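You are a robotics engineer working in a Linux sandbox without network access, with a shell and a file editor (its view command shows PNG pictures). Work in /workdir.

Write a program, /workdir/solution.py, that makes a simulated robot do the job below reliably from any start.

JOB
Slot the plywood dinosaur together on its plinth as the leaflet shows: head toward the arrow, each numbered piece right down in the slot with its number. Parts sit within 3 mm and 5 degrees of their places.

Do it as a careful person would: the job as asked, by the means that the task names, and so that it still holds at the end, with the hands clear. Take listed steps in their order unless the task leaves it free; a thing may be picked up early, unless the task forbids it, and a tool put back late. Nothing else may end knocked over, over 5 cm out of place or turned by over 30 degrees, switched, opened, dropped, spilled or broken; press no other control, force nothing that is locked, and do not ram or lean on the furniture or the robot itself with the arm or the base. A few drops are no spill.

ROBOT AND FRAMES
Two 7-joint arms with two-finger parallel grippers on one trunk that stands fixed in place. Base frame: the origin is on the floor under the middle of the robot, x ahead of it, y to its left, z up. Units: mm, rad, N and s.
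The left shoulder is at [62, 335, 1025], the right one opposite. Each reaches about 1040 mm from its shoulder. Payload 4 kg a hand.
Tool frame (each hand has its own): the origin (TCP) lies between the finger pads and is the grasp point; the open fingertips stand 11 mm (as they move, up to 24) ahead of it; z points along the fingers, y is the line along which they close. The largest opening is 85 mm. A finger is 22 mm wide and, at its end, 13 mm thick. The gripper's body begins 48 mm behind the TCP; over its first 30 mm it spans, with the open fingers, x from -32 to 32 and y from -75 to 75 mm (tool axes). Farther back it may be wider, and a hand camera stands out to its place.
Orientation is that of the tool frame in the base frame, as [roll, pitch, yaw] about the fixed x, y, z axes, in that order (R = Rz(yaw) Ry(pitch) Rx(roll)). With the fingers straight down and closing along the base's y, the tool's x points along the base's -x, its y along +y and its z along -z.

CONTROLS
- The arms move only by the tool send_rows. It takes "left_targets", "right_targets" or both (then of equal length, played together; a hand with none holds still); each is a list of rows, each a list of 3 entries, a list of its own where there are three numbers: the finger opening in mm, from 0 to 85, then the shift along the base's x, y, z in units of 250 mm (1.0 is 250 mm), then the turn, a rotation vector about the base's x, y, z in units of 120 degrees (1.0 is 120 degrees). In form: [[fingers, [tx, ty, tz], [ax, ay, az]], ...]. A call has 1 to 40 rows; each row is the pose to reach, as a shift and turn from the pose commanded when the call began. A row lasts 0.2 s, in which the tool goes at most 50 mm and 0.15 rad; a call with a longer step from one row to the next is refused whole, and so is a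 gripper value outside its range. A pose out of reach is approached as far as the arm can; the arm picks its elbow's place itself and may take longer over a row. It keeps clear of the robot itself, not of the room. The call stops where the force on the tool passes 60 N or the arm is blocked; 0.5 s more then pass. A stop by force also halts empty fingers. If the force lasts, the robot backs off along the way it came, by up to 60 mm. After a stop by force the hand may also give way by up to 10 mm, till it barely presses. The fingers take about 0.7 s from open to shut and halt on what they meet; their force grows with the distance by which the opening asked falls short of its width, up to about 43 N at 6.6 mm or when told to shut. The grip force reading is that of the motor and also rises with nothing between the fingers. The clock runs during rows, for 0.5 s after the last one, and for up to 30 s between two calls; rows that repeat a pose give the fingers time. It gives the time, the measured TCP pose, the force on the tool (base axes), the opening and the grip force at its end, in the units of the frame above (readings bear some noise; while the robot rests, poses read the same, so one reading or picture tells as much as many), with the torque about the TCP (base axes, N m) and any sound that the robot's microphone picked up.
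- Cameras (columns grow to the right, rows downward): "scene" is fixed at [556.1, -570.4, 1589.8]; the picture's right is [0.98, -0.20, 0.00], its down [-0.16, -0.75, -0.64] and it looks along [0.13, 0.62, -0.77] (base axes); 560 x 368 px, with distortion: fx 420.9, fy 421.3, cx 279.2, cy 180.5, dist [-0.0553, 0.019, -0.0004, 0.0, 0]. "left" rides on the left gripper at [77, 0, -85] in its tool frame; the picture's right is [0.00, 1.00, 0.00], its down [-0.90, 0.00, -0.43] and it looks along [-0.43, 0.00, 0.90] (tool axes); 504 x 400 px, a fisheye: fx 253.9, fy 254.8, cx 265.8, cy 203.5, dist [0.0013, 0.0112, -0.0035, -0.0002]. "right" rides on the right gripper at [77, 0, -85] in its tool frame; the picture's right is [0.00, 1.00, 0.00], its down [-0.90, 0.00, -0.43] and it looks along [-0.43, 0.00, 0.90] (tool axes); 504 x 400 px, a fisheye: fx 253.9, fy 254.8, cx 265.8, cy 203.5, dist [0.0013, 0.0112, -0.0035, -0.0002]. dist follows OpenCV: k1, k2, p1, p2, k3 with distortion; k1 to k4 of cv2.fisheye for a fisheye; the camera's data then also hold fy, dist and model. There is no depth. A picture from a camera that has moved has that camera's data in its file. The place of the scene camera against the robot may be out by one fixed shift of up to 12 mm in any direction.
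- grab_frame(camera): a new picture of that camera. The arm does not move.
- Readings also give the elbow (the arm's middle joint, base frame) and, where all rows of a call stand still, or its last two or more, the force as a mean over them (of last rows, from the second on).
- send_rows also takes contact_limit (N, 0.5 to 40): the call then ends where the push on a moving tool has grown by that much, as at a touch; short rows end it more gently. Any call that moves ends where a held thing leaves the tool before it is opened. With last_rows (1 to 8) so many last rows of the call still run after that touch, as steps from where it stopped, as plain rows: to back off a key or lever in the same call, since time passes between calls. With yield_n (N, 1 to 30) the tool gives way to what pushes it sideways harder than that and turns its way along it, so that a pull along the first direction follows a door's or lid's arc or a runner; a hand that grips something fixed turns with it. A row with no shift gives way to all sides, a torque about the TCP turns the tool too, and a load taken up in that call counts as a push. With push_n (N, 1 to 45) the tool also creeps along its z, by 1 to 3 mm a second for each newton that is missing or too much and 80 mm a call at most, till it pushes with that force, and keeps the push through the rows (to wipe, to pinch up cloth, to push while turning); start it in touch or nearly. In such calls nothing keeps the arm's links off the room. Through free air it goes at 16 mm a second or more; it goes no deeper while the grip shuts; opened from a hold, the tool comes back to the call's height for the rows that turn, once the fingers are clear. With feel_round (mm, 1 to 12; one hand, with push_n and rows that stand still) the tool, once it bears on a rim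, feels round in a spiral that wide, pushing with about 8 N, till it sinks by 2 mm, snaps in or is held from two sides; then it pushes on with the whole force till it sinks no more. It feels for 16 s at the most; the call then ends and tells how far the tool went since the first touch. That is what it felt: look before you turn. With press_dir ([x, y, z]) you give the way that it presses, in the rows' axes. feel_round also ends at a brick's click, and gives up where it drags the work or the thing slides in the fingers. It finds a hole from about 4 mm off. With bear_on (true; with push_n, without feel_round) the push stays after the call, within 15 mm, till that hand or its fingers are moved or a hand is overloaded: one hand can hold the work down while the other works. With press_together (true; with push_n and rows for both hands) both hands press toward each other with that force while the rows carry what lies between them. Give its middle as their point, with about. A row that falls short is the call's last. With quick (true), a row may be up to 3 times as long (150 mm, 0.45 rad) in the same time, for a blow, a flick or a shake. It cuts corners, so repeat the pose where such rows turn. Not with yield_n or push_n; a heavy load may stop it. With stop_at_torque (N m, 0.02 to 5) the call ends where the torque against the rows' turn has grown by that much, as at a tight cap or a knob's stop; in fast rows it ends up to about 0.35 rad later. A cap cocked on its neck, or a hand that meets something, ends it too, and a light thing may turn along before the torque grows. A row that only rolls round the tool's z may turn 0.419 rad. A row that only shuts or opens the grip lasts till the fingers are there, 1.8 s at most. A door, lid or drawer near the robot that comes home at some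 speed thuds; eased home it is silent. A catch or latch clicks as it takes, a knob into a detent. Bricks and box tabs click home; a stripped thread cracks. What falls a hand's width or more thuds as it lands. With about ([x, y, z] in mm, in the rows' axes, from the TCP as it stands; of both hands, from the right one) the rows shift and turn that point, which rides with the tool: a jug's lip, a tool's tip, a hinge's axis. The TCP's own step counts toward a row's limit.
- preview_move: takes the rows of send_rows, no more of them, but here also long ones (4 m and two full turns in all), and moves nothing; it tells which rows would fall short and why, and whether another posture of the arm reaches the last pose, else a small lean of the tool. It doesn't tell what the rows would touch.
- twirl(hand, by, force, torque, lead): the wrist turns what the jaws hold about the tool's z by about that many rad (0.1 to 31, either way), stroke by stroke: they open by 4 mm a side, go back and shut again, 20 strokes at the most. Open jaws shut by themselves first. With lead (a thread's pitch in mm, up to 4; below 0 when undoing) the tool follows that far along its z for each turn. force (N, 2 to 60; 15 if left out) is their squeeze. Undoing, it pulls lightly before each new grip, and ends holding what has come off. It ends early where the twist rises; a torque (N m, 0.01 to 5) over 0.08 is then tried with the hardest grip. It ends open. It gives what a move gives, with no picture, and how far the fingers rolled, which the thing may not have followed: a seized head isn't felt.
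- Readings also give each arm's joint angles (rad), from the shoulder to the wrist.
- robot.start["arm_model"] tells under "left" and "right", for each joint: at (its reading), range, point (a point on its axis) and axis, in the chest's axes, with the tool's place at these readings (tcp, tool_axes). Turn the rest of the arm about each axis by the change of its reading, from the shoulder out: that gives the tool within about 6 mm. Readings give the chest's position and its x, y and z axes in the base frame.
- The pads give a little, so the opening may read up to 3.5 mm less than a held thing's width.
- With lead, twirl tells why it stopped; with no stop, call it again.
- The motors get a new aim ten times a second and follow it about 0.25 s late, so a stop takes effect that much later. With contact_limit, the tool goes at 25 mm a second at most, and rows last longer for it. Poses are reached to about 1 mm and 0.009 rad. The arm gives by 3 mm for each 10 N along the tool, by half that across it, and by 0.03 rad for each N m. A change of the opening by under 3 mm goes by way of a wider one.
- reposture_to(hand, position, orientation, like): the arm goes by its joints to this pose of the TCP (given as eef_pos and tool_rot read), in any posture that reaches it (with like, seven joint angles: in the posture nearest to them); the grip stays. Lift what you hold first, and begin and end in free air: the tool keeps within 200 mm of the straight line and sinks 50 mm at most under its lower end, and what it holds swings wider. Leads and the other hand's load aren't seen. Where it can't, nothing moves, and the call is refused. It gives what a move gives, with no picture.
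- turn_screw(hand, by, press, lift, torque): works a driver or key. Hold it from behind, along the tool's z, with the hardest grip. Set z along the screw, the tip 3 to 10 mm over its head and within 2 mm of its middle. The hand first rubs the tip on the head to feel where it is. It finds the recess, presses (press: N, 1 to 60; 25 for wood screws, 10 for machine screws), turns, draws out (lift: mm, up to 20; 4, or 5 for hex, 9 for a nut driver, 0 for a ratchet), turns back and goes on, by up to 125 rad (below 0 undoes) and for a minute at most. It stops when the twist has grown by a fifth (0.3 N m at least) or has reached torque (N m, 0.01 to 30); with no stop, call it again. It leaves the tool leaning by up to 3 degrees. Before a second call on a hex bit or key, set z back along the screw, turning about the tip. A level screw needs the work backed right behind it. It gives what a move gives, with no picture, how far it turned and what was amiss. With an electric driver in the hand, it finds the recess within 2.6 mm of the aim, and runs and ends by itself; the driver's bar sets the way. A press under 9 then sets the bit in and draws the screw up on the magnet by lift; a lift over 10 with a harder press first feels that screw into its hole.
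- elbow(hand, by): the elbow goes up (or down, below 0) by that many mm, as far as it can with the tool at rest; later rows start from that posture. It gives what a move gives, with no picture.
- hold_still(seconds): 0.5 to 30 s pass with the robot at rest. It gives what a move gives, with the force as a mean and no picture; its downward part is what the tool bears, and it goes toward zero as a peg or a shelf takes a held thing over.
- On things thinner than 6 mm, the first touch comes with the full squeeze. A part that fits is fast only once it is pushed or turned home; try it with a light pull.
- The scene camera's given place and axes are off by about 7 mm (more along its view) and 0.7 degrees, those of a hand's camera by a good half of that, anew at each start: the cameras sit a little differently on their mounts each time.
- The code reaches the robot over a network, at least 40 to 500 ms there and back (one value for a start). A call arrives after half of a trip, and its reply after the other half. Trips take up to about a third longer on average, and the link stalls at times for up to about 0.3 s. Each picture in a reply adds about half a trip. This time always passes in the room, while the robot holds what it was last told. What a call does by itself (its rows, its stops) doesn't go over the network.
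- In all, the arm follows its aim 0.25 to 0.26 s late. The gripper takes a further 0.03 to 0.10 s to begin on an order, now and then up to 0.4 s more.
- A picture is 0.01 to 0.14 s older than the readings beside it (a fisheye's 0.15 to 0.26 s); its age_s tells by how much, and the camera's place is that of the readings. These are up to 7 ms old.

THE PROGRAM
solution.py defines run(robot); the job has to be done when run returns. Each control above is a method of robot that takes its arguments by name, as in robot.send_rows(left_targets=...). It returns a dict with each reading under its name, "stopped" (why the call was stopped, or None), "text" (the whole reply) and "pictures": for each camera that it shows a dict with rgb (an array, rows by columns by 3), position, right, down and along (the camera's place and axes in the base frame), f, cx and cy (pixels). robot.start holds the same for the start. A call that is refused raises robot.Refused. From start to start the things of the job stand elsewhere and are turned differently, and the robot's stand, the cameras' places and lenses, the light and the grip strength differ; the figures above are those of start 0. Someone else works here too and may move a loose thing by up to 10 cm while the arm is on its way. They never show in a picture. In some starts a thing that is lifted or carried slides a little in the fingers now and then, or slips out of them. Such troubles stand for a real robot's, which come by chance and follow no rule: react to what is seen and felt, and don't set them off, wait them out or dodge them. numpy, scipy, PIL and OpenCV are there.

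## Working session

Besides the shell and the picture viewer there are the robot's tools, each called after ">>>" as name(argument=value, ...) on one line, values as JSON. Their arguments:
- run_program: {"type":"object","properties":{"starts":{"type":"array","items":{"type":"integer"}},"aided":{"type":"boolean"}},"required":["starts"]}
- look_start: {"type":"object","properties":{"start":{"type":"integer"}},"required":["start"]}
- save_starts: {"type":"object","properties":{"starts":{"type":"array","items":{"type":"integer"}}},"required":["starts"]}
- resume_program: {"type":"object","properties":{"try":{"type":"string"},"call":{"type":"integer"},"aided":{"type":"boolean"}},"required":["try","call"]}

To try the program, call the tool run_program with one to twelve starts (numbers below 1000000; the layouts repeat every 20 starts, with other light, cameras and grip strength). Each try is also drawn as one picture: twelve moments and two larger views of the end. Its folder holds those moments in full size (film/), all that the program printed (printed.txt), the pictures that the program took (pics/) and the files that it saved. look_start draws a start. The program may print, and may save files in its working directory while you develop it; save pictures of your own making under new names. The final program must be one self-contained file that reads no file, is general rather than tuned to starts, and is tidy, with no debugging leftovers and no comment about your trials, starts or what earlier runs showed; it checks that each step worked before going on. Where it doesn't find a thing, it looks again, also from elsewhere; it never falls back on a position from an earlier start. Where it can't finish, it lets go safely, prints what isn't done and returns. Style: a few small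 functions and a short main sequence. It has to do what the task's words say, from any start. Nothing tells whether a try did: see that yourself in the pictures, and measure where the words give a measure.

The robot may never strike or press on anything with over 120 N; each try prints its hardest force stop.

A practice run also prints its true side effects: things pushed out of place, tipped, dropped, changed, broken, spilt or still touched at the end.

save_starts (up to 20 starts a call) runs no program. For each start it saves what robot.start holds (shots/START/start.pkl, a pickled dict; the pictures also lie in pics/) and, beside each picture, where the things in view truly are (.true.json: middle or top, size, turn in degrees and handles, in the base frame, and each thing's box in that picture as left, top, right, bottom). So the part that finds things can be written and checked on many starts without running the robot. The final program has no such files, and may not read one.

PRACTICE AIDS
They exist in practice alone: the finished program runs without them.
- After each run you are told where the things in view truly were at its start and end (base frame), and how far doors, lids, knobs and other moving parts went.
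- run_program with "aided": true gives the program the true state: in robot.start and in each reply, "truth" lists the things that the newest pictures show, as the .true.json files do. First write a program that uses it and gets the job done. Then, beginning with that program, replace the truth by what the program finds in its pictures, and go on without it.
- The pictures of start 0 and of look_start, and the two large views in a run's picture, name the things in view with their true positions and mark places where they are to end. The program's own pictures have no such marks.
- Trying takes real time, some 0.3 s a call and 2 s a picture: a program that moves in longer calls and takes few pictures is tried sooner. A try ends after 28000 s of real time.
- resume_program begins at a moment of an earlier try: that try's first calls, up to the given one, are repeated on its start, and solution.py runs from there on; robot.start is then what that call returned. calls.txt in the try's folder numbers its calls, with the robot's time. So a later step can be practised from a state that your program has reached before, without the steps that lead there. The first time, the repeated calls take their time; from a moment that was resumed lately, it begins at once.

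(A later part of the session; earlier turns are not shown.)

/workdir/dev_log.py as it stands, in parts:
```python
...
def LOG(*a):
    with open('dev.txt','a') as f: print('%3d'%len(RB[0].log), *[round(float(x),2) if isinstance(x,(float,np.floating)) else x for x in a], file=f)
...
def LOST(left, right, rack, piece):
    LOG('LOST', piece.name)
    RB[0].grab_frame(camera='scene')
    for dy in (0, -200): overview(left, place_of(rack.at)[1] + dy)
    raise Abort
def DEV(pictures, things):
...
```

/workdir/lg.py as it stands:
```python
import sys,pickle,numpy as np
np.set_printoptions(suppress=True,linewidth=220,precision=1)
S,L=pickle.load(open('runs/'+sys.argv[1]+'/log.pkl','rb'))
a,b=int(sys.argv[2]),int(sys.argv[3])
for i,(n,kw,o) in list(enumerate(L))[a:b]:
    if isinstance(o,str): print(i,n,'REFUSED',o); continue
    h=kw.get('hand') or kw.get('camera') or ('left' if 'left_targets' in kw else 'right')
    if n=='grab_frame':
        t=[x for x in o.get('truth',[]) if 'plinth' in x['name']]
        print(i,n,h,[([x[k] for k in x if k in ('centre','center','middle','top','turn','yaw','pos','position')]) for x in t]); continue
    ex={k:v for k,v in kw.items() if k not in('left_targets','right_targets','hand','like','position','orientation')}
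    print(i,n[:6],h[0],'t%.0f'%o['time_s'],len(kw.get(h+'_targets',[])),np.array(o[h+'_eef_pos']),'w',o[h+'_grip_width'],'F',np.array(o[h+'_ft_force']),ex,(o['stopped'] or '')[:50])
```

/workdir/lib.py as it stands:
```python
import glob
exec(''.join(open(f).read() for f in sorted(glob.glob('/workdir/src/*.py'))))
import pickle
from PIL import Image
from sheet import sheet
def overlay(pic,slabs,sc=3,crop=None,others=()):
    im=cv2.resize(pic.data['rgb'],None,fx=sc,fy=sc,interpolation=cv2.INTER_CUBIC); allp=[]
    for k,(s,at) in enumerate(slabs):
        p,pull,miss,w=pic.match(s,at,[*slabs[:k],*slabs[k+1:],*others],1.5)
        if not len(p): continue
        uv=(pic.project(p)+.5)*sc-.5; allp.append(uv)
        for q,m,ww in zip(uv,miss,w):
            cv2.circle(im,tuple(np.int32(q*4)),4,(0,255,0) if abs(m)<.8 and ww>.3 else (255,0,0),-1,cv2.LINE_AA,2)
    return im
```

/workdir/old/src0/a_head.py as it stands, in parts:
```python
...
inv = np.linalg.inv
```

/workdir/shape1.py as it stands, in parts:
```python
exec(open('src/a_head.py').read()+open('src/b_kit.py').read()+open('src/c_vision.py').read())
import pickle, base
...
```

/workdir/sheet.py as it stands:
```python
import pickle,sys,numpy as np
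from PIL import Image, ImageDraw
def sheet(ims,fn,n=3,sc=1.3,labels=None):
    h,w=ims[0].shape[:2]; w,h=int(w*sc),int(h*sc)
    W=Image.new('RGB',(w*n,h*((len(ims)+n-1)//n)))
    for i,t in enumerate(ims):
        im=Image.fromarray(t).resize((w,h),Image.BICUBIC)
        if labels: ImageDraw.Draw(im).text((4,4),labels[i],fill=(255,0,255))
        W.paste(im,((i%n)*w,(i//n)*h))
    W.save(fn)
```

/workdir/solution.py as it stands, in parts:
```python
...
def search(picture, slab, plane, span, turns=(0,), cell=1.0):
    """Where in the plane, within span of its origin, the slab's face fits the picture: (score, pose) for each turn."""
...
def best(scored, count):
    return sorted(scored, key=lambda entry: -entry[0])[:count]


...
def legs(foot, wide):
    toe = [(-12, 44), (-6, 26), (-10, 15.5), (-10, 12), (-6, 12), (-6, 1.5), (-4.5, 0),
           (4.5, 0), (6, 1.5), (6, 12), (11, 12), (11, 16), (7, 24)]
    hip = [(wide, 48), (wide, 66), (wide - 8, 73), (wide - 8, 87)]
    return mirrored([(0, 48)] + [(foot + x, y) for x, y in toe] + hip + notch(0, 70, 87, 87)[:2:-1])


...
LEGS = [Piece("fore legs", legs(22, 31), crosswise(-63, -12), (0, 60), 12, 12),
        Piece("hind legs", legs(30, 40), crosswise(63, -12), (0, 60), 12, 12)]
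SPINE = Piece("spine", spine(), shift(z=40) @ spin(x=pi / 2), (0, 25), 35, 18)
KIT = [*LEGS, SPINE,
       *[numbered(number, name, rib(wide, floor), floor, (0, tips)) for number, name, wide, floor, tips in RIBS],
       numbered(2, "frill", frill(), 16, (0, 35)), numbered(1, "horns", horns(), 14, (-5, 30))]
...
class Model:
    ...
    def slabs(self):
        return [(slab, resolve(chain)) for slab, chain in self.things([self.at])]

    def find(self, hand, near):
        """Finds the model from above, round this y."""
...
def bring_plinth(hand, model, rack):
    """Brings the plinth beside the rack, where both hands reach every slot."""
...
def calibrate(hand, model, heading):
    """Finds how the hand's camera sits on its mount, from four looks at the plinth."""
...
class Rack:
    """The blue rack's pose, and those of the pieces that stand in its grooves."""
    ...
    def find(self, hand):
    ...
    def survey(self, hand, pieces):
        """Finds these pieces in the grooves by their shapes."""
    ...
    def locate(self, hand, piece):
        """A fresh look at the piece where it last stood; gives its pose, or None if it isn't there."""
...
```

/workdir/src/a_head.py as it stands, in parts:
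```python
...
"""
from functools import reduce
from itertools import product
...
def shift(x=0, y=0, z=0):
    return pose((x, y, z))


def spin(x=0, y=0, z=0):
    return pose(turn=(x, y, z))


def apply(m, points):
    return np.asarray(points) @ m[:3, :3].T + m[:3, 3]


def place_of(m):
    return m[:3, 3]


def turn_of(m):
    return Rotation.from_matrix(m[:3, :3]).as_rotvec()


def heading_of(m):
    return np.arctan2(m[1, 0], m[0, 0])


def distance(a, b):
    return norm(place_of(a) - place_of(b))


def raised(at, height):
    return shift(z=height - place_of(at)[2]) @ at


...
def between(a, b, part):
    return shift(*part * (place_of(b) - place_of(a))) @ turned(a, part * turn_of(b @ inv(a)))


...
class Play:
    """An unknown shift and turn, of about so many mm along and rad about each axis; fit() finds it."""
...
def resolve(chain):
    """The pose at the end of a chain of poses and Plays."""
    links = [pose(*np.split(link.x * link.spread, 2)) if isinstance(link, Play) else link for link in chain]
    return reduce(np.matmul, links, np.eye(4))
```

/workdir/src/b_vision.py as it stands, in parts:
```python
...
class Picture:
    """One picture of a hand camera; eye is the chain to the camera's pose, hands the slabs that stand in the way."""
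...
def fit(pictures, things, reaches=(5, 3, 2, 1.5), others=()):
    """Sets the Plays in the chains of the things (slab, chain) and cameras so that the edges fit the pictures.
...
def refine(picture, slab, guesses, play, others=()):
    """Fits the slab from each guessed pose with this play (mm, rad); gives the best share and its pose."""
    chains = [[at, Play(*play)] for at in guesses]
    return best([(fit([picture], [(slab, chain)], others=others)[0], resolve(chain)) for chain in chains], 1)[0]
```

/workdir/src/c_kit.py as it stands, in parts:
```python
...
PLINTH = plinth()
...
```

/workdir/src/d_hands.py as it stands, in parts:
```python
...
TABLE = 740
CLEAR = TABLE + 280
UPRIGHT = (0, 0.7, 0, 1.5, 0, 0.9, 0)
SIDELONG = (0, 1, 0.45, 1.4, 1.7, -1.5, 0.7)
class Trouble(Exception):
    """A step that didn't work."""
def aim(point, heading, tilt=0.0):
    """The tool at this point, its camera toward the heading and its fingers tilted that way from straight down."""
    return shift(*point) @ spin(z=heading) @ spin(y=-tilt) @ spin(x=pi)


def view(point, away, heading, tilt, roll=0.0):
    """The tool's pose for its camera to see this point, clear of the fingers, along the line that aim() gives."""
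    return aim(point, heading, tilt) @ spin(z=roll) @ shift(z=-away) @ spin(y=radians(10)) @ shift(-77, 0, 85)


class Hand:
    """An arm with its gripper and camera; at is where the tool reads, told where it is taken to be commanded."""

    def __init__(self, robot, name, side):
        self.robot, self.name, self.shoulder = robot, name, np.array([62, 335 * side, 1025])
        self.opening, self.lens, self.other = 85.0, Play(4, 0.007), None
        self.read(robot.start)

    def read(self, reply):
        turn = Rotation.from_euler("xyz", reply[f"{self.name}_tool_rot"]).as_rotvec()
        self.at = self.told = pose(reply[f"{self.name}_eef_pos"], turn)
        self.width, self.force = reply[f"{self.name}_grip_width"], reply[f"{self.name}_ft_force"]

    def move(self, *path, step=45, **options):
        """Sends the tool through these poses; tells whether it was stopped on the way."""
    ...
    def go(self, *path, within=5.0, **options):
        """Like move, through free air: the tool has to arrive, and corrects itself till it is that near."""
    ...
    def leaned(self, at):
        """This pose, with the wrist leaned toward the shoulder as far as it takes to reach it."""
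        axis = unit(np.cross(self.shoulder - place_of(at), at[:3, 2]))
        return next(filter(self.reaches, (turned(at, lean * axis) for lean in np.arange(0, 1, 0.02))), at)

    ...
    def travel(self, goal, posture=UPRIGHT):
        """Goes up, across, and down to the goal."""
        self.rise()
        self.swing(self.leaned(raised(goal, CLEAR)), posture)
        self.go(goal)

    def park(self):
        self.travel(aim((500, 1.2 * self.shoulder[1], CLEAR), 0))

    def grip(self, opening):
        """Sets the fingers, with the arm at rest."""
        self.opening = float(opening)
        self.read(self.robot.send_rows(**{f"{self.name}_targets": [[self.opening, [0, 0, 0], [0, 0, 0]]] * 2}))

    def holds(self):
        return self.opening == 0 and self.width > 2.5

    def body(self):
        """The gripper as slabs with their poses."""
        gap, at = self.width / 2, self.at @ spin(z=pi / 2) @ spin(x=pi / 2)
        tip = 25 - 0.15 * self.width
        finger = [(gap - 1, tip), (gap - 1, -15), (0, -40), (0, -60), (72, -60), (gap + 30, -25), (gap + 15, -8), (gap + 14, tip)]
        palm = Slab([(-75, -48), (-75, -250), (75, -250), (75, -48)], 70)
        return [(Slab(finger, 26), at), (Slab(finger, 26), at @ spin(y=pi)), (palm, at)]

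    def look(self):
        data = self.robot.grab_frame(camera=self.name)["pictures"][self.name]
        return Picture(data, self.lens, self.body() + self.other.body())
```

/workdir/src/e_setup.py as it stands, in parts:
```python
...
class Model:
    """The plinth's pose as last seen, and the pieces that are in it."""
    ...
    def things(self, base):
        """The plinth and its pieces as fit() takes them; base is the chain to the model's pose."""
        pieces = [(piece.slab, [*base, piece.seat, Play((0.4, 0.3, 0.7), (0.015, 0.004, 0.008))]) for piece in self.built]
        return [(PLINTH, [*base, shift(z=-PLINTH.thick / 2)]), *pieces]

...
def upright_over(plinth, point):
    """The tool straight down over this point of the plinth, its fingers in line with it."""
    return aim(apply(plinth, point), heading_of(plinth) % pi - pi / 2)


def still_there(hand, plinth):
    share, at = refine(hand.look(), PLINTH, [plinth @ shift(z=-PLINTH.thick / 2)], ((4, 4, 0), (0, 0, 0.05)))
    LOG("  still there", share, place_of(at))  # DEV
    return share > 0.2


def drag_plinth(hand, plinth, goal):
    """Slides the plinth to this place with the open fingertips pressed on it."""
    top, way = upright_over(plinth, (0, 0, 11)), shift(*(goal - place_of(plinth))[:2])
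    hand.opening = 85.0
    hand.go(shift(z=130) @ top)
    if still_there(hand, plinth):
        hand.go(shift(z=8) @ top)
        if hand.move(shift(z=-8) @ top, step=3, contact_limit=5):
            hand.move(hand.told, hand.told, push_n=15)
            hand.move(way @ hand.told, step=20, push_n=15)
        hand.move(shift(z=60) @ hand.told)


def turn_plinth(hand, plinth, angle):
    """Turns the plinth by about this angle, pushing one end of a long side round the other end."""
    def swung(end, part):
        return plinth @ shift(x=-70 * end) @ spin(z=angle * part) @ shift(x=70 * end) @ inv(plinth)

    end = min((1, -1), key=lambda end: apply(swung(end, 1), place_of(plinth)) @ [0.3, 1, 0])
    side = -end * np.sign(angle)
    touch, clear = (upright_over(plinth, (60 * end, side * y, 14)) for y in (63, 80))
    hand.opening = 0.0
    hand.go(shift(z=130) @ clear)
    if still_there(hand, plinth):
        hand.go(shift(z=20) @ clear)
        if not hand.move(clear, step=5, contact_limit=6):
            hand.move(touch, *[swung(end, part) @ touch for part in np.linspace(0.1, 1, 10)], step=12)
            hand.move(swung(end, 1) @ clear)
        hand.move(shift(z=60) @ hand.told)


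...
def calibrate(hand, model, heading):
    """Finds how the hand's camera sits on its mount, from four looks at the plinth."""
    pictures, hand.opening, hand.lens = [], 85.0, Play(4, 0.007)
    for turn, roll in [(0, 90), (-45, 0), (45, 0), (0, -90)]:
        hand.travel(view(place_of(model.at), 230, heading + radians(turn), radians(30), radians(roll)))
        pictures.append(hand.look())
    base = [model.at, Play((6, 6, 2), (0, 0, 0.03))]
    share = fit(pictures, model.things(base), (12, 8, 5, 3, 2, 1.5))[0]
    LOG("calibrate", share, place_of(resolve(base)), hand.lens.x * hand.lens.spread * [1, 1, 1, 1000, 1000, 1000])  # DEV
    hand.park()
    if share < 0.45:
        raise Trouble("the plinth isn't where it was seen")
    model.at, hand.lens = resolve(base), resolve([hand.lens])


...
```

View /workdir/v/a.png

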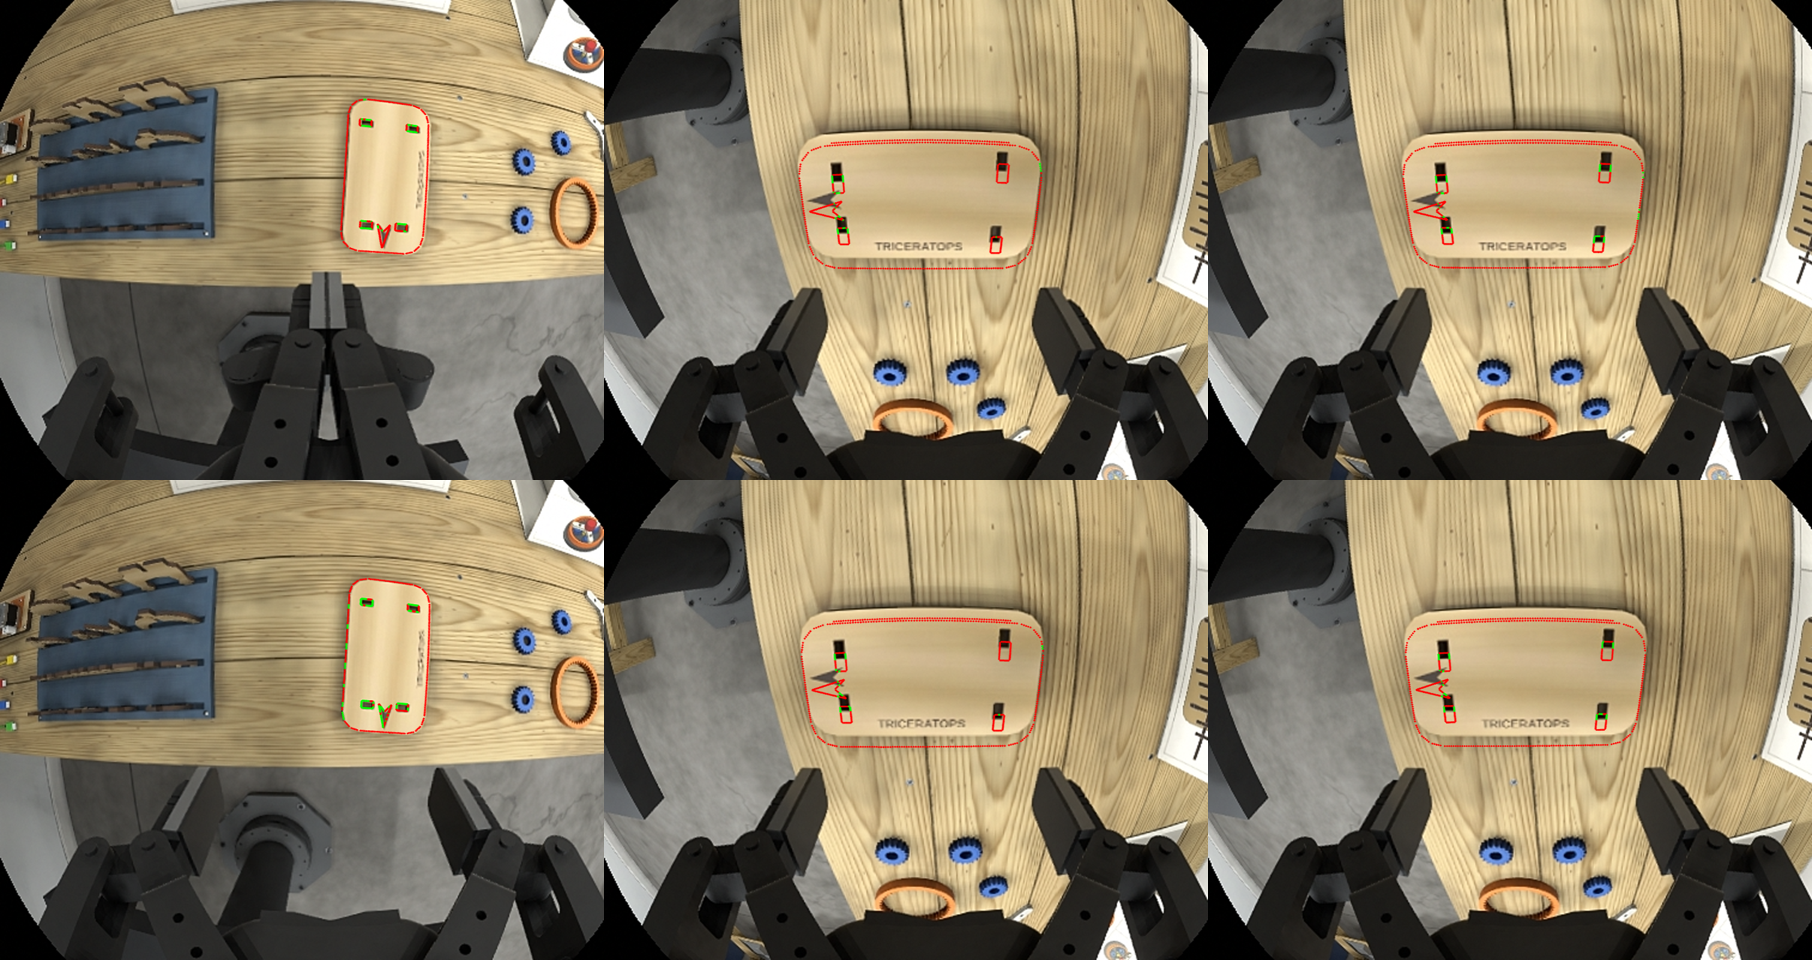

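```bash
cd /workdir && grep -h calibrate runs/014_*/dev.txt runs/013_*/dev.txt | cut -c1-120 | head -50; cat >> lib.py <<'E'
np.set_printoptions(suppress=True,linewidth=200,precision=2)
class Run:
    def __init__(s,name):
        s.start,s.L=pickle.load(open(f'/workdir/runs/{name}/log.pkl','rb'))
        s.pics=[i for i,(n,kw,o) in enumerate(s.L) if n=='grab_frame']
    def hands(s,i):
        l,r=Hand(s,'left',1),Hand(s,'right',-1); l.other,r.other=r,l
        while i>=0 and not (isinstance(s.L[i][2],dict) and 'left_tool_rot' in s.L[i][2]): i-=1
        if i>=0: l.read(s.L[i][2]); r.read(s.L[i][2])
        return l,r
    def pic(s,i,lens):
        l,r=s.hands(i); (k,d),=s.L[i][2]['pictures'].items()
        return Picture(d,lens,l.body()+r.body())
E
cat > t2.py <<'E'
from lib import *
import re,sys
rng=np.random.default_rng(0)
res={}
for name in ['014_start3','014_start5','014_start8','014_start9','014_start15','014_start16','014_start18','014_start19','014_start20','014_start45']:
    R=Run(name); T=open(f'runs/{name}/dev.txt').read().split('\n')
    last=[t for t in T if ' plinth 0' in t][-1]; v=[float(x) for x in re.findall(r'-?\d+\.?\d*',last)]
    at0=shift(*v[2:5])@spin(z=radians(v[5]))
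    for t in [t for t in T if 'calibrate' in t]:
        n=int(t.split()[0]); idx=[i for i in R.pics if i<n][-4:]
        for trial in range(3):
            d=rng.normal(size=2); d*=12/norm(d)
            for reaches in [(12,8,5,3,2,1.5),(20,12,8,5,3,2,1.5),(24,16,12,8,5,3,2,1.5)]:
                lens=Play(4,.007); P=[R.pic(i,lens) for i in idx]
                base=[shift(*d)@at0,Play((6,6,2),(0,0,.03))]
                s=fit(P,Model().things(base),reaches)[0]
                res.setdefault(reaches,[]).append(s)
for k,v in res.items(): print(k,np.sort(v)[:12],np.mean(np.array(v)>.45))
E
time python t2.py
```

```text
 81 calibrate 0.65 [ 624.71 -164.5   757.9 ] [ 0.1   2.99 -9.79 -4.01  8.55  5.16]
 99 calibrate 0.7 [ 624.07 -164.21  759.42] [-0.61 -0.69  2.31 -3.26  9.78  5.78]
 81 calibrate 0.66 [ 626.72 -163.56  757.98] [ 0.75 -0.89  2.46  4.3  -0.37 -3.03]
 99 calibrate 0.73 [ 627.03 -163.49  758.64] [-0.44  1.24 -0.5   0.52 -0.99  0.35]
113 calibrate 0.66 [ 621.78 -166.3   758.28] [-2.34  0.06 -4.02 -4.15  0.93  0.21]
131 calibrate 0.67 [ 621.46 -166.18  758.5 ] [-4.46  2.18  1.68  3.9  -0.8  -6.45]
 71 calibrate 0.7 [ 621.49 -212.86  758.06] [ 1.47  2.35 -6.16 -7.13  4.28 -3.43]
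 89 calibrate 0.75 [ 621.54 -213.04  758.85] [-0.63  2.28  2.37 -0.23  4.88 -2.04]
 82 calibrate 0.68 [ 622.03 -108.71  756.89] [ 0.58  2.32 -3.2  -0.02  9.53 -6.86]
100 calibrate 0.69 [ 621.88 -108.82  758.97] [-0.13  6.66 -2.76  0.13 11.1   8.67]
103 calibrate 0.6 [ 624.57 -165.65  757.22] [ 0.31 -1.53 -1.53 -5.6   0.23 -0.77]
121 calibrate 0.7 [ 624.2  -164.98  759.32] [-6.1   0.65 -1.36 -6.82 -1.26  8.81]
145 calibrate 0.7 [ 629.32 -158.57  757.76] [-1.78 -1.63 -4.54  1.75  1.43  7.07]
163 calibrate 0.7 [ 628.64 -157.99  759.11] [ 1.06  5.42  5.32  8.7   7.29 -0.66]
127 calibrate 0.64 [ 615.72 -156.62  757.65] [-1.17  0.87 -4.26 -2.9  -0.6  -4.15]
145 calibrate 0.73 [ 615.11 -156.76  758.55] [ 0.53  0.94 -3.15  2.97  4.45 -2.37]
126 calibrate 0.6 [628.05 -72.54 757.77] [ 3.    0.01  6.27 -1.35 -1.91  2.59]
145 calibrate 0.71 [627.54 -72.14 759.44] [-3.69  0.39  6.2  -3.92 -3.86  0.36]
113 calibrate 0.62 [627.53 -66.39 757.95] [-0.11  0.31 -2.17  3.29  6.08  1.29]
131 calibrate 0.7 [627.27 -66.14 758.82] [-0.02  0.52 -0.    3.07 -1.02 -2.2 ]
111 calibrate 0.66 [ 623.38 -157.69  758.26] [-1.48  1.4   3.44  2.16  2.62 -3.64]
128 calibrate 0.72 [ 623.36 -157.37  758.78] [ 4.97  2.05  0.54  2.1  -1.09 -1.01]
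 51 calibrate 0.57 [ 626.89 -160.19  758.36] [-0.74  0.32  5.58 -7.21  3.7  -1.11]
 68 calibrate 0.71 [ 626.19 -160.22  759.43] [ 2.1   1.77 -2.55 -7.95  3.24 -0.18]
101 calibrate 0.62 [ 627.83 -160.95  758.06] [ 0.88  0.87 -0.03  3.56  2.41  7.01]
119 calibrate 0.71 [ 627.96 -161.43  758.64] [ 1.23  2.47 -4.01  3.12  2.15 -0.06]
 92 calibrate 0.68 [ 625.35 -114.87  758.15] [-0.05 -3.21  7.01 -4.06  3.99 -0.12]
109 calibrate 0.71 [ 626.15 -115.04  758.42] [-2.15  1.22  2.63  0.5  -1.62  3.24]
114 calibrate 0.69 [627.98 -61.81 758.7 ] [-2.38  2.25  0.32 -2.08  4.98 -0.98]
132 calibrate 0.72 [628.2  -61.28 758.98] [-2.69  1.69  7.04 -4.31  2.93 -2.62]
 92 calibrate 0.58 [ 625.63 -168.99  758.31] [ 0.24 -1.45 -3.34 -6.92 -0.17 -1.56]
114 calibrate 0.63 [ 619.03 -156.44  757.62] [-1.36  0.63 -4.36 -3.9  -1.65 -2.42]
131 calibrate 0.73 [ 618.34 -156.53  758.91] [ 1.11  0.76 -3.56  1.68  2.72 -2.03]
 91 calibrate 0.65 [ 621.08 -167.54  757.64] [ 1.5  -0.05  3.44  0.01 -0.27 -0.13]
108 calibrate 0.72 [ 621.02 -168.13  758.9 ] [-4.16  0.58 -2.57  3.61 -1.65 -2.77]
 92 calibrate 0.62 [ 624.68 -108.98  758.05] [-2.53 -0.87 -5.59 -5.05 -6.02 -3.08]
109 calibrate 0.68 [ 624.79 -108.62  759.22] [0.55 0.3  2.74 5.42 1.09 2.21]
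113 calibrate 0.62 [627.87 -70.9  757.12] [ 2.9  -0.26  6.76 -1.77 -1.86  2.8 ]
131 calibrate 0.7 [627.33 -71.29 758.21] [-3.06  0.71  7.86 -0.92 -4.77 -4.01]
111 calibrate 0.62 [624.16 -63.5  758.39] [-0.47  0.34 -2.6   2.19  7.28  0.55]
128 calibrate 0.7 [624.13 -63.23 758.43] [ 0.5   0.43  0.34  2.91 -3.52 -4.47]
(12, 8, 5, 3, 2, 1.5) [0.12 0.15 0.24 0.25 0.28 0.33 0.34 0.35 0.36 0.38 0.6  0.6 ] 0.8333333333333334
(20, 12, 8, 5, 3, 2, 1.5) [0.25 0.6  0.6  0.6  0.6  0.6  0.6  0.62 0.62 0.62 0.64 0.64] 0.9833333333333333
(24, 16, 12, 8, 5, 3, 2, 1.5) [0.6  0.6  0.6  0.6  0.6  0.6  0.62 0.62 0.62 0.64 0.64 0.64] 1.0
real	1m32.210s
user	1m14.819s
sys	0m10.437s
```

```bash
cd /workdir && cp -r src old/src_v3 && python - <<'E'
import re
p='src/e_setup.py'; s=open(p).read()
s=s.replace('''def still_there(hand, plinth):
    share, at = refine(hand.look(), PLINTH, [plinth @ shift(z=-PLINTH.thick / 2)], ((4, 4, 0), (0, 0, 0.05)))
    LOG("  still there", share, place_of(at))  # DEV
    return share > 0.2
''','''def hover(hand, plinth, at):
    """Goes high over this pose of the tool; tells whether the plinth still lies where it was seen."""
    hand.go(hand.leaned(shift(z=130) @ at))
    share, at = refine(hand.look(), PLINTH, [plinth @ shift(z=-PLINTH.thick / 2)], ((4, 4, 0), (0, 0, 0.05)))
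    LOG("  still there", share, place_of(at))  # DEV
    return share > 0.25
''')
s=s.replace('''    top, way = upright_over(plinth, (0, 0, 11)), shift(*(goal - place_of(plinth))[:2])
    hand.opening = 85.0
    hand.go(shift(z=130) @ top)
    if still_there(hand, plinth):
''','''    top, way = upright_over(plinth, (0, 0, 11)), shift(*(goal - place_of(plinth))[:2])
    hand.opening = 85.0
    if hover(hand, plinth, top):
''')
s=s.replace('''    touch, clear = (upright_over(plinth, (60 * end, side * y, 14)) for y in (63, 80))
    hand.opening = 0.0
    hand.go(shift(z=130) @ clear)
    if still_there(hand, plinth):
        hand.go(shift(z=20) @ clear)
        if not hand.move(clear, step=5, contact_limit=6):
            hand.move(touch, *[swung(end, part) @ touch for part in np.linspace(0.1, 1, 10)], step=12)
            hand.move(swung(end, 1) @ clear)
        hand.move(shift(z=60) @ hand.told)
''','''    touch, clear = (upright_over(plinth, (60 * end, side * y, 14)) for y in (63, 80))
    hand.opening = 0.0
    if hover(hand, plinth, clear):
        hand.go(hand.leaned(shift(z=20) @ clear))
        if not hand.move(hand.leaned(clear), step=5, contact_limit=6):
            hand.move(*[hand.leaned(swung(end, part) @ touch) for part in np.linspace(0, 1, 11)], step=12)
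            hand.move(hand.leaned(swung(end, 1) @ clear))
        hand.move(hand.leaned(shift(z=60) @ hand.told))
''')
s=s.replace("(12, 8, 5, 3, 2, 1.5))[0]","(24, 16, 12, 8, 5, 3, 2, 1.5))[0]")
s=s.replace('''1000, 1000, 1000])  # DEV
    hand.park()
''','''1000, 1000, 1000])  # DEV
''')
open(p,'w').write(s)
E
grep -n "def park" -A3 src/d_hands.py; sed -n 1,12p runs/013_start5/printed.txt; python lg.py 013_start5 305 322
```

```text
92:    def park(self):
93-        self.travel(aim((500, 1.2 * self.shoulder[1], CLEAR), 0))
94-
95-    def grip(self, opening):
belly rib (5): the left hand was stopped on its way
ABORT
305 grab_frame left [[[619.0, -156.0, 749.0], -128.0]]
306 send_r r t606 2 [ 653.7 -243.6  887. ] w 26.2 F [ 1.  -0.2 -0.5] {} 
307 send_r l t608 5 [ 620.3   71.5 1020.5] w 26.2 F [-0.2  0.5 -0.6] {} 
308 repost l t612 0 [ 699.5   19.4 1020.2] w 26.2 F [ 0.1  0.  -0.3] {} 
309 send_r l t614 5 [701.2  18.7 864.5] w 26.2 F [0.8 0.7 0.2] {} 
310 send_r l t616 5 [699.7  19.4 832.9] w 26.2 F [-0.1 -0.4  0.5] {'contact_limit': 8} 
311 send_r l t617 2 [699.7  19.3 833.2] w 6.0 F [ 0.8 -0.1  0.1] {} 
312 send_r l t619 3 [699.4  18.2 848.5] w 6.0 F [-0.3  0.6 -0.4] {} 
313 send_r l t620 4 [699.8  19.5 983.4] w 0.1 F [0.7 0.7 0.7] {} 
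314 send_r l t621 8 [699.8  18.6 983.5] w 0.1 F [-0.6 -1.1  0. ] {} stopped in row 1 (left hand): the held thing left 
315 send_r l t622 2 [ 700.2   18.9 1020.6] w 0.1 F [-0.5  1.3  0.6] {} 
316 send_r r t624 4 [ 652.9 -243.3 1019.8] w 26.2 F [-0.4  0.3  0.3] {} 
317 repost l t627 0 [ 500.1  402.8 1019.8] w 0.1 F [ 0.7 -0.3  0.2] {} 
318 repost r t635 0 [ 559.8 -155.5 1020.8] w 26.2 F [ 0.3  0.3 -1.4] {} 
319 grab_frame right [[[619.0, -156.0, 749.0], -128.0]]
320 repost r t642 0 [ 500.4 -402.5 1020.5] w 26.2 F [-0.1 -0.8 -0.2] {} 
321 repost l t646 0 [ 620.3   71.4 1020. ] w 0.1 F [ 0.5 -0.5  0.3] {} 
```

```bash
cd /workdir && cat > src/f_job.py <<'E'
# ---------------------------------------------------------------- one piece

CARRY = TABLE + 155
HOVER = 35


def grip_on(piece, tilt):
    """The tool's pose in the piece's frame; the spine is held from its tail's side."""
    side = spin(y=pi) if piece is SPINE else np.eye(4)
    return shift(*piece.tips) @ side @ spin(z=tilt) @ spin(x=pi / 2) @ shift(z=-24)


def over_top(piece):
    """The shift, in the piece's frame, that takes the fingertips from their place on it to well over its top."""
    return shift(y=piece.slab.high[1] - piece.tips[1] + 20)


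def choose_grip(hand, model, piece, at):
    """The grip with the least tilt that keeps the piece in reach, both where it is and over its seat."""
    places = [at @ over_top(piece), model.at @ piece.seat @ shift(y=piece.meets + HOVER)]
    grips = [grip_on(piece, tilt) for tilt in radians(np.arange(20, 46, 5))]
    return next((grip for grip in grips if all(hand.reaches(place @ grip) for place in places)), grips[1])


def take(hand, piece, at, grip):
    """Comes in over the piece's top, shuts the fingers on its faces and lifts it a little."""
    opening = hand.opening
    hand.go(at @ grip, step=8, contact_limit=8, within=2)
    hand.grip(0)
    LOG("  picked", piece.name, hand.width, place_of(hand.at) - place_of(at @ grip), np.degrees(turn_of(inv(grip_on(piece, 0)) @ grip)))  # DEV
    if not 4 < hand.width < 8:
        hand.grip(opening)
        raise Trouble(f"the fingers missed the {piece.name}")
    hand.hold = inv(at) @ hand.at
    hand.go(shift(z=15) @ hand.told, step=8)


def watch(hand, model, piece):
    """Sets the idle hand so that its camera sees the piece's face as it goes in."""
    point, heading = apply(model.at @ piece.seat, (0, piece.meets + 28, 0)), heading_of(model.at)
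    if piece is SPINE:
        goal, posture = view(point, 230, heading + pi / 2, radians(55), pi / 2), UPRIGHT
    else:
        goal, posture = view(point, 180, heading - radians(160), radians(60), -pi / 2), SIDELONG
    hand.opening = 26.0
    if norm(turn_of(goal @ inv(hand.at))) > 0.2:
        hand.travel(goal @ shift(z=-80), posture)
    if distance(hand.at, goal) > 8:
        hand.go(goal)


def sight(hand, model, piece, expected, out_of_plane):
    """Fits the model, and a piece that may have slid in its own plane, to both hands' pictures.

    Gives the piece's pose, and its seat as its supports really stand.
    """
    own, side = hand.look(), hand.other.look()
    guesses = [at for _, at in best(search(side, piece.slab, expected, (35, 35), radians(np.arange(-45, 46, 3))), 3)]
    (unmoved, _), (moved, near) = (refine(side, piece.slab, poses, ((2, 2, 0), (0, 0, 0.02)), model.slabs())
                                   for poses in ([expected], guesses))
    near = near if moved > unmoved + 0.15 else expected
    LOG("   guess", unmoved, moved)  # DEV
    loose = [near @ shift(*piece.tips), Play((2, 3, 0.25), (out_of_plane, 0.004, 0.03)), inv(shift(*piece.tips))]
    own.eye.append(Play(0.6, 0.001))
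    side.eye.append(Play(1.5, 0.003))
    base = [model.at, Play((4, 4, 0.5), (0.001, 0.001, 0.02))]
    things = model.things(base)
    *shares, share = fit([own, side], [*things, (piece.slab, loose)], (8, 5, 3, 2, 1.5))
    DEV([own, side], [*things, (piece.slab, loose)])  # DEV
    LOG("  sight", np.array(shares), round(share, 2), "off", place_of(inv(expected) @ resolve(loose)), np.degrees(turn_of(inv(expected) @ resolve(loose))), "model", place_of(inv(model.at) @ resolve(base)))  # DEV
    if np.mean(shares) < 0.25 or share < 0.3:
        raise Trouble(f"the model or the {piece.name} isn't where it should be")
    model.at = resolve(base)
    supports = [] if piece in LEGS else LEGS if piece is SPINE else [SPINE]
    seats = [resolve(chain) @ inv(part.seat) @ piece.seat for part, (_, chain) in zip(model.built, things[1:]) if part in supports]
    return resolve(loose), between(seats[0], seats[-1], 0.5) if seats else model.at @ piece.seat


def carry(hand, seat):
    hand.go(hand.leaned(raised(hand.told @ inv(hand.hold), CARRY) @ hand.hold))
    hand.go(hand.leaned(raised(seat, CARRY) @ hand.hold))


def lower(hand, piece, seat):
    """Lowers the piece in short steps, keeping it in line, till the slots guide it; tells whether it went in."""
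    for height in np.linspace(piece.meets + 3, piece.enters - 6, 3 if piece in LEGS else 6):
        for _ in range(6):
            if hand.move(seat @ shift(y=height) @ hand.hold) or hand.force[2] > 4:
                LOG("   blocked", height, place_of(inv(seat) @ hand.at @ inv(hand.hold)), hand.force)  # DEV
                return False
            across, _, along = place_of(inv(seat) @ hand.at @ inv(hand.hold))
            LOG("   step", round(height, 1), place_of(inv(seat) @ hand.at @ inv(hand.hold)), hand.force)  # DEV
            if max(abs(across), abs(along)) < 0.8 or height < piece.enters - 5.5:
                break
    return True


def insert(hand, model, piece):
    """Lines the held piece up by sight, lowers it into its slot, lets it slide home and draws back; gives its seat.

    It is never pressed down: a push on the head or the tail would lever the spine out of the legs.
    """
    seat = model.at @ piece.seat
    for _ in range(8):
        for height in (HOVER, 4):
            hand.go(seat @ shift(y=piece.meets + height) @ hand.hold, step=15)
            if not hand.holds():
                raise Trouble(f"the {piece.name} slipped out of the fingers")
            held, seat = sight(hand, model, piece, hand.at @ inv(hand.hold), 0.004)
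            hand.hold = inv(held) @ hand.at
        if lower(hand, piece, seat):
            hand.grip(9.5)
            hand.go(shift(z=8) @ hand.told @ inv(hand.hold) @ over_top(piece) @ hand.hold, step=12)
            return seat
    raise Trouble(f"the {piece.name} didn't enter its slot")


def seated(at, seat):
    return distance(at, seat) < 2 and norm(turn_of(inv(seat) @ at)) < radians(3.5)


# ---------------------------------------------------------------- the job

class Bench:
    """The two hands, the rack and the model."""

    def __init__(self, robot):
        self.left, self.right = Hand(robot, "left", 1), Hand(robot, "right", -1)
        self.left.other, self.right.other = self.right, self.left
        self.rack, self.model = Rack(), Model()

    def missing(self):
        return [piece for piece in KIT if piece not in self.model.built]

    def clear(self):
        for step in (self.left.rise, self.right.rise, self.right.park, self.left.park):
            step()


def set_up(bench):
    """Gets to know the cameras, puts the plinth in its working place and finds the pieces in the rack."""
    left, right, rack, model = bench.left, bench.right, bench.rack, bench.model
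    right.park()
    rack.find(left)
    left.park()
    model.find(right, place_of(rack.at)[1] - 320)
    calibrate(right, model, radians(30))
    bring_plinth(right, model, rack)
    right.park()
    calibrate(left, model, radians(-42))
    rack.survey(left, KIT)


def fetch(bench, hand, piece):
    """Takes the piece from its groove, or from wherever else it has got to; tells whether it was found."""
    left, rack, model = bench.left, bench.rack, bench.model
    at = rack.locate(left, piece)
    if at is None:
        rack.survey(left, bench.missing())
        at = rack.locate(left, piece)
    if at is None:
        LOST(left, bench.right, rack, piece)  # DEV
        return False
    if hand is left:
        watch(bench.right, model, piece)
    else:
        left.park()
    grip, hand.opening = choose_grip(hand, model, piece, at), 26.0
    hand.travel(at @ over_top(piece) @ grip)
    take(hand, piece, at, grip)
    return True


def build_in(bench, piece):
    """Fetches the piece, slots it in and checks its seat; one that is nowhere else may have dropped into its slot."""
    LOG(piece.name)  # DEV
    hand, model = bench.right if piece is SPINE else bench.left, bench.model
    seat = model.at @ piece.seat
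    if hand.holds() or fetch(bench, hand, piece):
        carry(hand, seat)
        watch(hand.other, model, piece)
        seat = insert(hand, model, piece)
    else:
        bench.clear()
        hand.opening = 9.5
        hand.travel(seat @ shift(y=15) @ over_top(piece) @ choose_grip(hand, model, piece, seat))
        watch(hand.other, model, piece)
    at, seat = sight(hand, model, piece, seat, 0.02)
    LOG("  check", place_of(inv(seat) @ at), np.degrees(turn_of(inv(seat) @ at)))  # DEV
    if not seated(at, seat):
        take(hand, piece, at, choose_grip(hand, model, piece, at))
        raise Trouble(f"the {piece.name} didn't go right down")
    model.built.append(piece)


def inspect(bench):
    """Looks at the finished model from three sides; a piece that isn't seen in its place counts as not done."""
    model, pictures = bench.model, []
    bench.clear()
    for hand, heading in [(bench.right, 70), (bench.right, 10), (bench.left, -42)]:
        hand.travel(view(apply(model.at, (0, 0, 60)), 260, radians(heading), radians(45)))
        pictures.append(hand.look())
        hand.park()
    things = model.things([model.at, Play((4, 4, 0.5), (0.001, 0.001, 0.02))])
    shares = fit(pictures, things)[1:]
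    DEV(pictures, things)  # DEV
    LOG("inspect", shares)  # DEV
    model.built = [piece for piece, share in zip(model.built, shares) if share > 0.25]


def insist(bench, step, *arguments):
    """Runs a step; after trouble the hands go clear, the model is found anew and the step starts again."""
    for attempt in range(6):
        try:
            if attempt:
                bench.clear()
            if attempt and step is not set_up:
                hand = bench.left if bench.right.holds() else bench.right
                bench.model.find(hand, place_of(bench.model.at)[1])
                hand.park()
            return step(bench, *arguments)
        except (Trouble, bench.left.robot.Refused) as trouble:
            LOG("TROUBLE", trouble)  # DEV
            print(f"Trouble: {trouble}.")
    raise Trouble("the same step went wrong six times")


def put_back(bench):
    """Sets a piece that is still in a hand back into its groove, and parks the hands."""
    for hand in (bench.left, bench.right):
        if hand.holds():
            spot = bench.rack.spots[bench.missing()[0]] @ hand.hold
            hand.travel(shift(z=40) @ spot)
            hand.move(spot, step=5, contact_limit=4)
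            hand.grip(12)
    bench.clear()


def run(robot):
    bench = Bench(robot)
    try:
        insist(bench, set_up)
        for piece in KIT:
            insist(bench, build_in, piece)
        insist(bench, inspect)
    except Trouble as trouble:
        print(f"Giving up: {trouble}.")
        with suppress(Trouble):
            insist(bench, put_back)
    missing = ", ".join(piece.name for piece in bench.missing())
    print(f"Not in place: {missing}." if missing else "The dinosaur is complete.")


E
python - <<'E'
p='src/a_head.py'; s=open(p).read()
s=s.replace("from functools import reduce","from contextlib import suppress\nfrom functools import reduce"); open(p,'w').write(s)
p='src/d_hands.py'; s=open(p).read()
s=s.replace('''    """An arm with its gripper and camera; at is where the tool reads, told where it is taken to be commanded."""
''','''    """An arm with its gripper and camera.

    The tool's pose reads as at and was commanded as told; hold is its pose in the frame of the piece that it has taken.
    """
''')
s=s.replace("self.opening, self.lens, self.other = 85.0, Play(4, 0.007), None","self.opening, self.lens, self.hold, self.other = 85.0, Play(4, 0.007), None, None")
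s=s.replace('''        self.travel(aim((500, 1.2 * self.shoulder[1], CLEAR), 0))
''','''        home = aim((500, 1.2 * self.shoulder[1], CLEAR), 0)
        if distance(self.at, home) > 5:
            self.travel(home)
''')
open(p,'w').write(s)
E
cat src/*.py dev_log.py > solution.py && python -c "import solution" && echo ok
```

```text
ok
```

>>> run_program(starts=[12,25,101,102])

```text
start 12: the program ran to its end; ended at 1161 s after 600 calls; force stops 0; side effects: none; picture: runs/015_start12/film.png
truly, at the start (base frame, mm): model plinth middle [656.0, -92.0, 749.0], turned 50.0 degrees; fore leg piece middle [755.0, 229.0, 790.0], turned -90.0 degrees; hind leg piece middle [755.0, 117.0, 790.0], turned -90.0 degrees; dinosaur spine middle [643.0, 225.0, 772.0], turned -90.0 degrees; horn piece middle [699.0, 196.0, 779.0], turned -90.0 degrees; neck frill middle [755.0, 343.0, 780.0], turned -90.0 degrees; shoulder rib middle [587.0, 109.0, 776.0], turned -90.0 degrees; chest rib middle [699.0, 347.0, 781.0], turned -90.0 degrees; belly rib middle [699.0, 111.0, 785.0], turned -90.0 degrees; flank rib middle [587.0, 347.0, 778.0], turned -90.0 degrees; loin rib middle [587.0, 255.0, 773.0], turned -90.0 degrees; large tail bone middle [699.0, 257.0, 769.0], turned -90.0 degrees; small tail bone middle [587.0, 183.0, 767.0], turned -90.0 degrees; green plug middle [562.0, 516.0, 746.0], turned 180.0 degrees; blue plug middle [605.0, 538.0, 746.0], turned 180.0 degrees; yellow plug middle [691.0, 506.0, 746.0], turned 180.0 degrees
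truly, at the end (base frame, mm): model plinth middle [631.0, -59.0, 749.0], turned -133.0 degrees; fore leg piece middle [674.0, -13.0, 789.0], turned -43.0 degrees; hind leg piece middle [588.0, -105.0, 789.0], turned -43.0 degrees; dinosaur spine middle [631.0, -59.0, 824.0], turned -133.0 degrees; horn piece middle [706.0, 21.0, 846.0], turned -43.0 degrees; neck frill middle [691.0, 5.0, 842.0], turned -42.0 degrees; shoulder rib middle [660.0, -28.0, 830.0], turned -43.0 degrees; chest rib middle [646.0, -43.0, 828.0], turned -43.0 degrees; belly rib middle [631.0, -59.0, 826.0], turned -43.0 degrees; flank rib middle [617.0, -74.0, 831.0], turned -44.0 degrees; loin rib middle [603.0, -89.0, 833.0], turned -43.0 degrees; large tail bone middle [572.0, -122.0, 826.0], turned -43.0 degrees; small tail bone middle [557.0, -138.0, 821.0], turned -43.0 degrees; planet gear middle [596.0, -380.0, 747.0], turned -90.0 degrees; ring gear middle [611.0, -500.0, 747.0], turned -90.0 degrees; blue plug middle [605.0, 538.0, 746.0], turned 180.0 degrees
The dinosaur is complete.

start 25: the program ran to its end; ended at 1447 s after 753 calls; force stops 0; side effects: none; picture: runs/015_start25/film.png
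truly, at the start (base frame, mm): model plinth middle [750.0, -268.0, 749.0], turned 44.0 degrees; fore leg piece middle [755.0, 129.0, 790.0], turned -90.0 degrees; hind leg piece middle [755.0, 17.0, 790.0], turned -90.0 degrees; dinosaur spine middle [643.0, 125.0, 772.0], turned -90.0 degrees; horn piece middle [699.0, 96.0, 779.0], turned -90.0 degrees; neck frill middle [755.0, 243.0, 780.0], turned -90.0 degrees; shoulder rib middle [587.0, 9.0, 776.0], turned -90.0 degrees; chest rib middle [699.0, 247.0, 781.0], turned -90.0 degrees; belly rib middle [699.0, 11.0, 785.0], turned -90.0 degrees; flank rib middle [587.0, 247.0, 778.0], turned -90.0 degrees; loin rib middle [587.0, 155.0, 773.0], turned -90.0 degrees; large tail bone middle [699.0, 157.0, 769.0], turned -90.0 degrees; small tail bone middle [587.0, 83.0, 767.0], turned -90.0 degrees; green plug middle [562.0, 416.0, 746.0], turned 180.0 degrees; blue plug middle [605.0, 438.0, 746.0], turned 180.0 degrees; yellow plug middle [691.0, 406.0, 746.0], turned 180.0 degrees
truly, at the end (base frame, mm): model plinth middle [627.0, -160.0, 749.0], turned -131.0 degrees; fore leg piece middle [668.0, -112.0, 789.0], turned -41.0 degrees; hind leg piece middle [586.0, -208.0, 789.0], turned -41.0 degrees; dinosaur spine middle [626.0, -161.0, 824.0], turned -131.0 degrees; horn piece middle [697.0, -77.0, 846.0], turned -40.0 degrees; neck frill middle [683.0, -94.0, 842.0], turned -39.0 degrees; shoulder rib middle [654.0, -128.0, 830.0], turned -41.0 degrees; chest rib middle [640.0, -144.0, 828.0], turned -41.0 degrees; belly rib middle [627.0, -160.0, 826.0], turned -41.0 degrees; flank rib middle [613.0, -176.0, 831.0], turned -41.0 degrees; loin rib middle [600.0, -192.0, 833.0], turned -40.0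 degrees; large tail bone middle [570.0, -226.0, 826.0], turned -41.0 degrees; small tail bone middle [556.0, -243.0, 821.0], turned -41.0 degrees; green plug middle [562.0, 416.0, 746.0], turned 180.0 degrees; blue plug middle [605.0, 438.0, 746.0], turned 180.0 degrees; planet gear middle [596.0, -480.0, 747.0], turned -90.0 degrees
Trouble: the horns (1) didn't go right down.
Trouble: the right hand didn't get to its place.
Trouble: the right hand didn't get to its place.
Trouble: the right hand didn't get to its place.
Trouble: the right hand didn't get to its place.
Trouble: the right hand didn't get to its place.
Trouble: the right hand didn't get to its place.
Giving up: the same step went wrong six times.
The dinosaur is complete.

start 101: the program ran to its end; ended at 1114 s after 633 calls; force stops 0; side effects: none; picture: runs/015_start101/film.png
truly, at the start (base frame, mm): model plinth middle [671.0, -275.0, 749.0], turned -45.0 degrees; fore leg piece middle [755.0, 79.0, 790.0], turned -90.0 degrees; hind leg piece middle [755.0, -33.0, 790.0], turned -90.0 degrees; dinosaur spine middle [643.0, 75.0, 772.0], turned -90.0 degrees; horn piece middle [699.0, 46.0, 779.0], turned -90.0 degrees; neck frill middle [755.0, 193.0, 780.0], turned -90.0 degrees; shoulder rib middle [587.0, -41.0, 776.0], turned -90.0 degrees; chest rib middle [699.0, 197.0, 781.0], turned -90.0 degrees; belly rib middle [699.0, -39.0, 785.0], turned -90.0 degrees; flank rib middle [587.0, 197.0, 778.0], turned -90.0 degrees; loin rib middle [587.0, 105.0, 773.0], turned -90.0 degrees; large tail bone middle [699.0, 107.0, 769.0], turned -90.0 degrees; small tail bone middle [587.0, 33.0, 767.0], turned -90.0 degrees; green plug middle [562.0, 366.0,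 746.0], turned 180.0 degrees; blue plug middle [605.0, 388.0, 746.0], turned 180.0 degrees; yellow plug middle [691.0, 356.0, 746.0], turned 180.0 degrees
truly, at the end (base frame, mm): model plinth middle [621.0, -214.0, 749.0], turned -128.0 degrees; fore leg piece middle [660.0, -165.0, 789.0], turned -38.0 degrees; hind leg piece middle [582.0, -264.0, 789.0], turned -38.0 degrees; dinosaur spine middle [621.0, -215.0, 824.0], turned -128.0 degrees; horn piece middle [689.0, -129.0, 846.0], turned -38.0 degrees; neck frill middle [675.0, -146.0, 842.0], turned -38.0 degrees; shoulder rib middle [647.0, -181.0, 830.0], turned -39.0 degrees; chest rib middle [634.0, -198.0, 828.0], turned -39.0 degrees; belly rib middle [621.0, -214.0, 826.0], turned -39.0 degrees; flank rib middle [608.0, -230.0, 831.0], turned -39.0 degrees; loin rib middle [595.0, -247.0, 833.0], turned -38.0 degrees; large tail bone middle [567.0, -282.0, 826.0], turned -39.0 degrees; small tail bone middle [553.0, -299.0, 821.0], turned -38.0 degrees; green plug middle [562.0, 366.0, 746.0], turned 180.0 degrees; blue plug middle [605.0, 388.0, 746.0], turned 180.0 degrees; red plug middle [648.0, 402.0, 746.0], turned 180.0 degrees
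Trouble: the right hand didn't get to its place.
Trouble: the right hand didn't get to its place.
Trouble: the right hand didn't get to its place.
Trouble: the right hand didn't get to its place.
Trouble: the right hand didn't get to its place.
Trouble: the right hand didn't get to its place.
Giving up: the same step went wrong six times.
The dinosaur is complete.

start 102: the program ran to its end; ended at 945 s after 544 calls; force stops 0; side effects: none; picture: runs/015_start102/film.png
truly, at the start (base frame, mm): model plinth middle [706.0, -144.0, 749.0], turned 62.0 degrees; fore leg piece middle [755.0, 229.0, 790.0], turned -90.0 degrees; hind leg piece middle [755.0, 117.0, 790.0], turned -90.0 degrees; dinosaur spine middle [643.0, 225.0, 772.0], turned -90.0 degrees; horn piece middle [699.0, 196.0, 779.0], turned -90.0 degrees; neck frill middle [755.0, 343.0, 780.0], turned -90.0 degrees; shoulder rib middle [587.0, 109.0, 776.0], turned -90.0 degrees; chest rib middle [699.0, 347.0, 781.0], turned -90.0 degrees; belly rib middle [699.0, 111.0, 785.0], turned -90.0 degrees; flank rib middle [587.0, 347.0, 778.0], turned -90.0 degrees; loin rib middle [587.0, 255.0, 773.0], turned -90.0 degrees; large tail bone middle [699.0, 257.0, 769.0], turned -90.0 degrees; small tail bone middle [587.0, 183.0, 767.0], turned -90.0 degrees; green plug middle [562.0, 516.0, 746.0], turned 180.0 degrees; blue plug middle [605.0, 538.0, 746.0], turned 180.0 degrees; yellow plug middle [691.0, 506.0, 746.0], turned 180.0 degrees
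truly, at the end (base frame, mm): model plinth middle [619.0, -63.0, 749.0], turned -134.0 degrees; fore leg piece middle [663.0, -18.0, 789.0], turned -44.0 degrees; hind leg piece middle [575.0, -108.0, 789.0], turned -45.0 degrees; dinosaur spine middle [619.0, -63.0, 824.0], turned -135.0 degrees; horn piece middle [696.0, 15.0, 846.0], turned -45.0 degrees; neck frill middle [681.0, -1.0, 842.0], turned -45.0 degrees; shoulder rib middle [649.0, -33.0, 830.0], turned -45.0 degrees; chest rib middle [634.0, -48.0, 828.0], turned -45.0 degrees; belly rib middle [619.0, -63.0, 826.0], turned -45.0 degrees; flank rib middle [605.0, -78.0, 831.0], turned -45.0 degrees; loin rib middle [590.0, -93.0, 833.0], turned -45.0 degrees; large tail bone middle [558.0, -124.0, 826.0], turned -45.0 degrees; small tail bone middle [543.0, -140.0, 821.0], turned -45.0 degrees; planet gear middle [596.0, -380.0, 747.0], turned -90.0 degrees; ring gear middle [611.0, -500.0, 747.0], turned -90.0 degrees; planet gear middle [681.0, -385.0, 747.0], turned -83.0 degrees
The dinosaur is complete.
```

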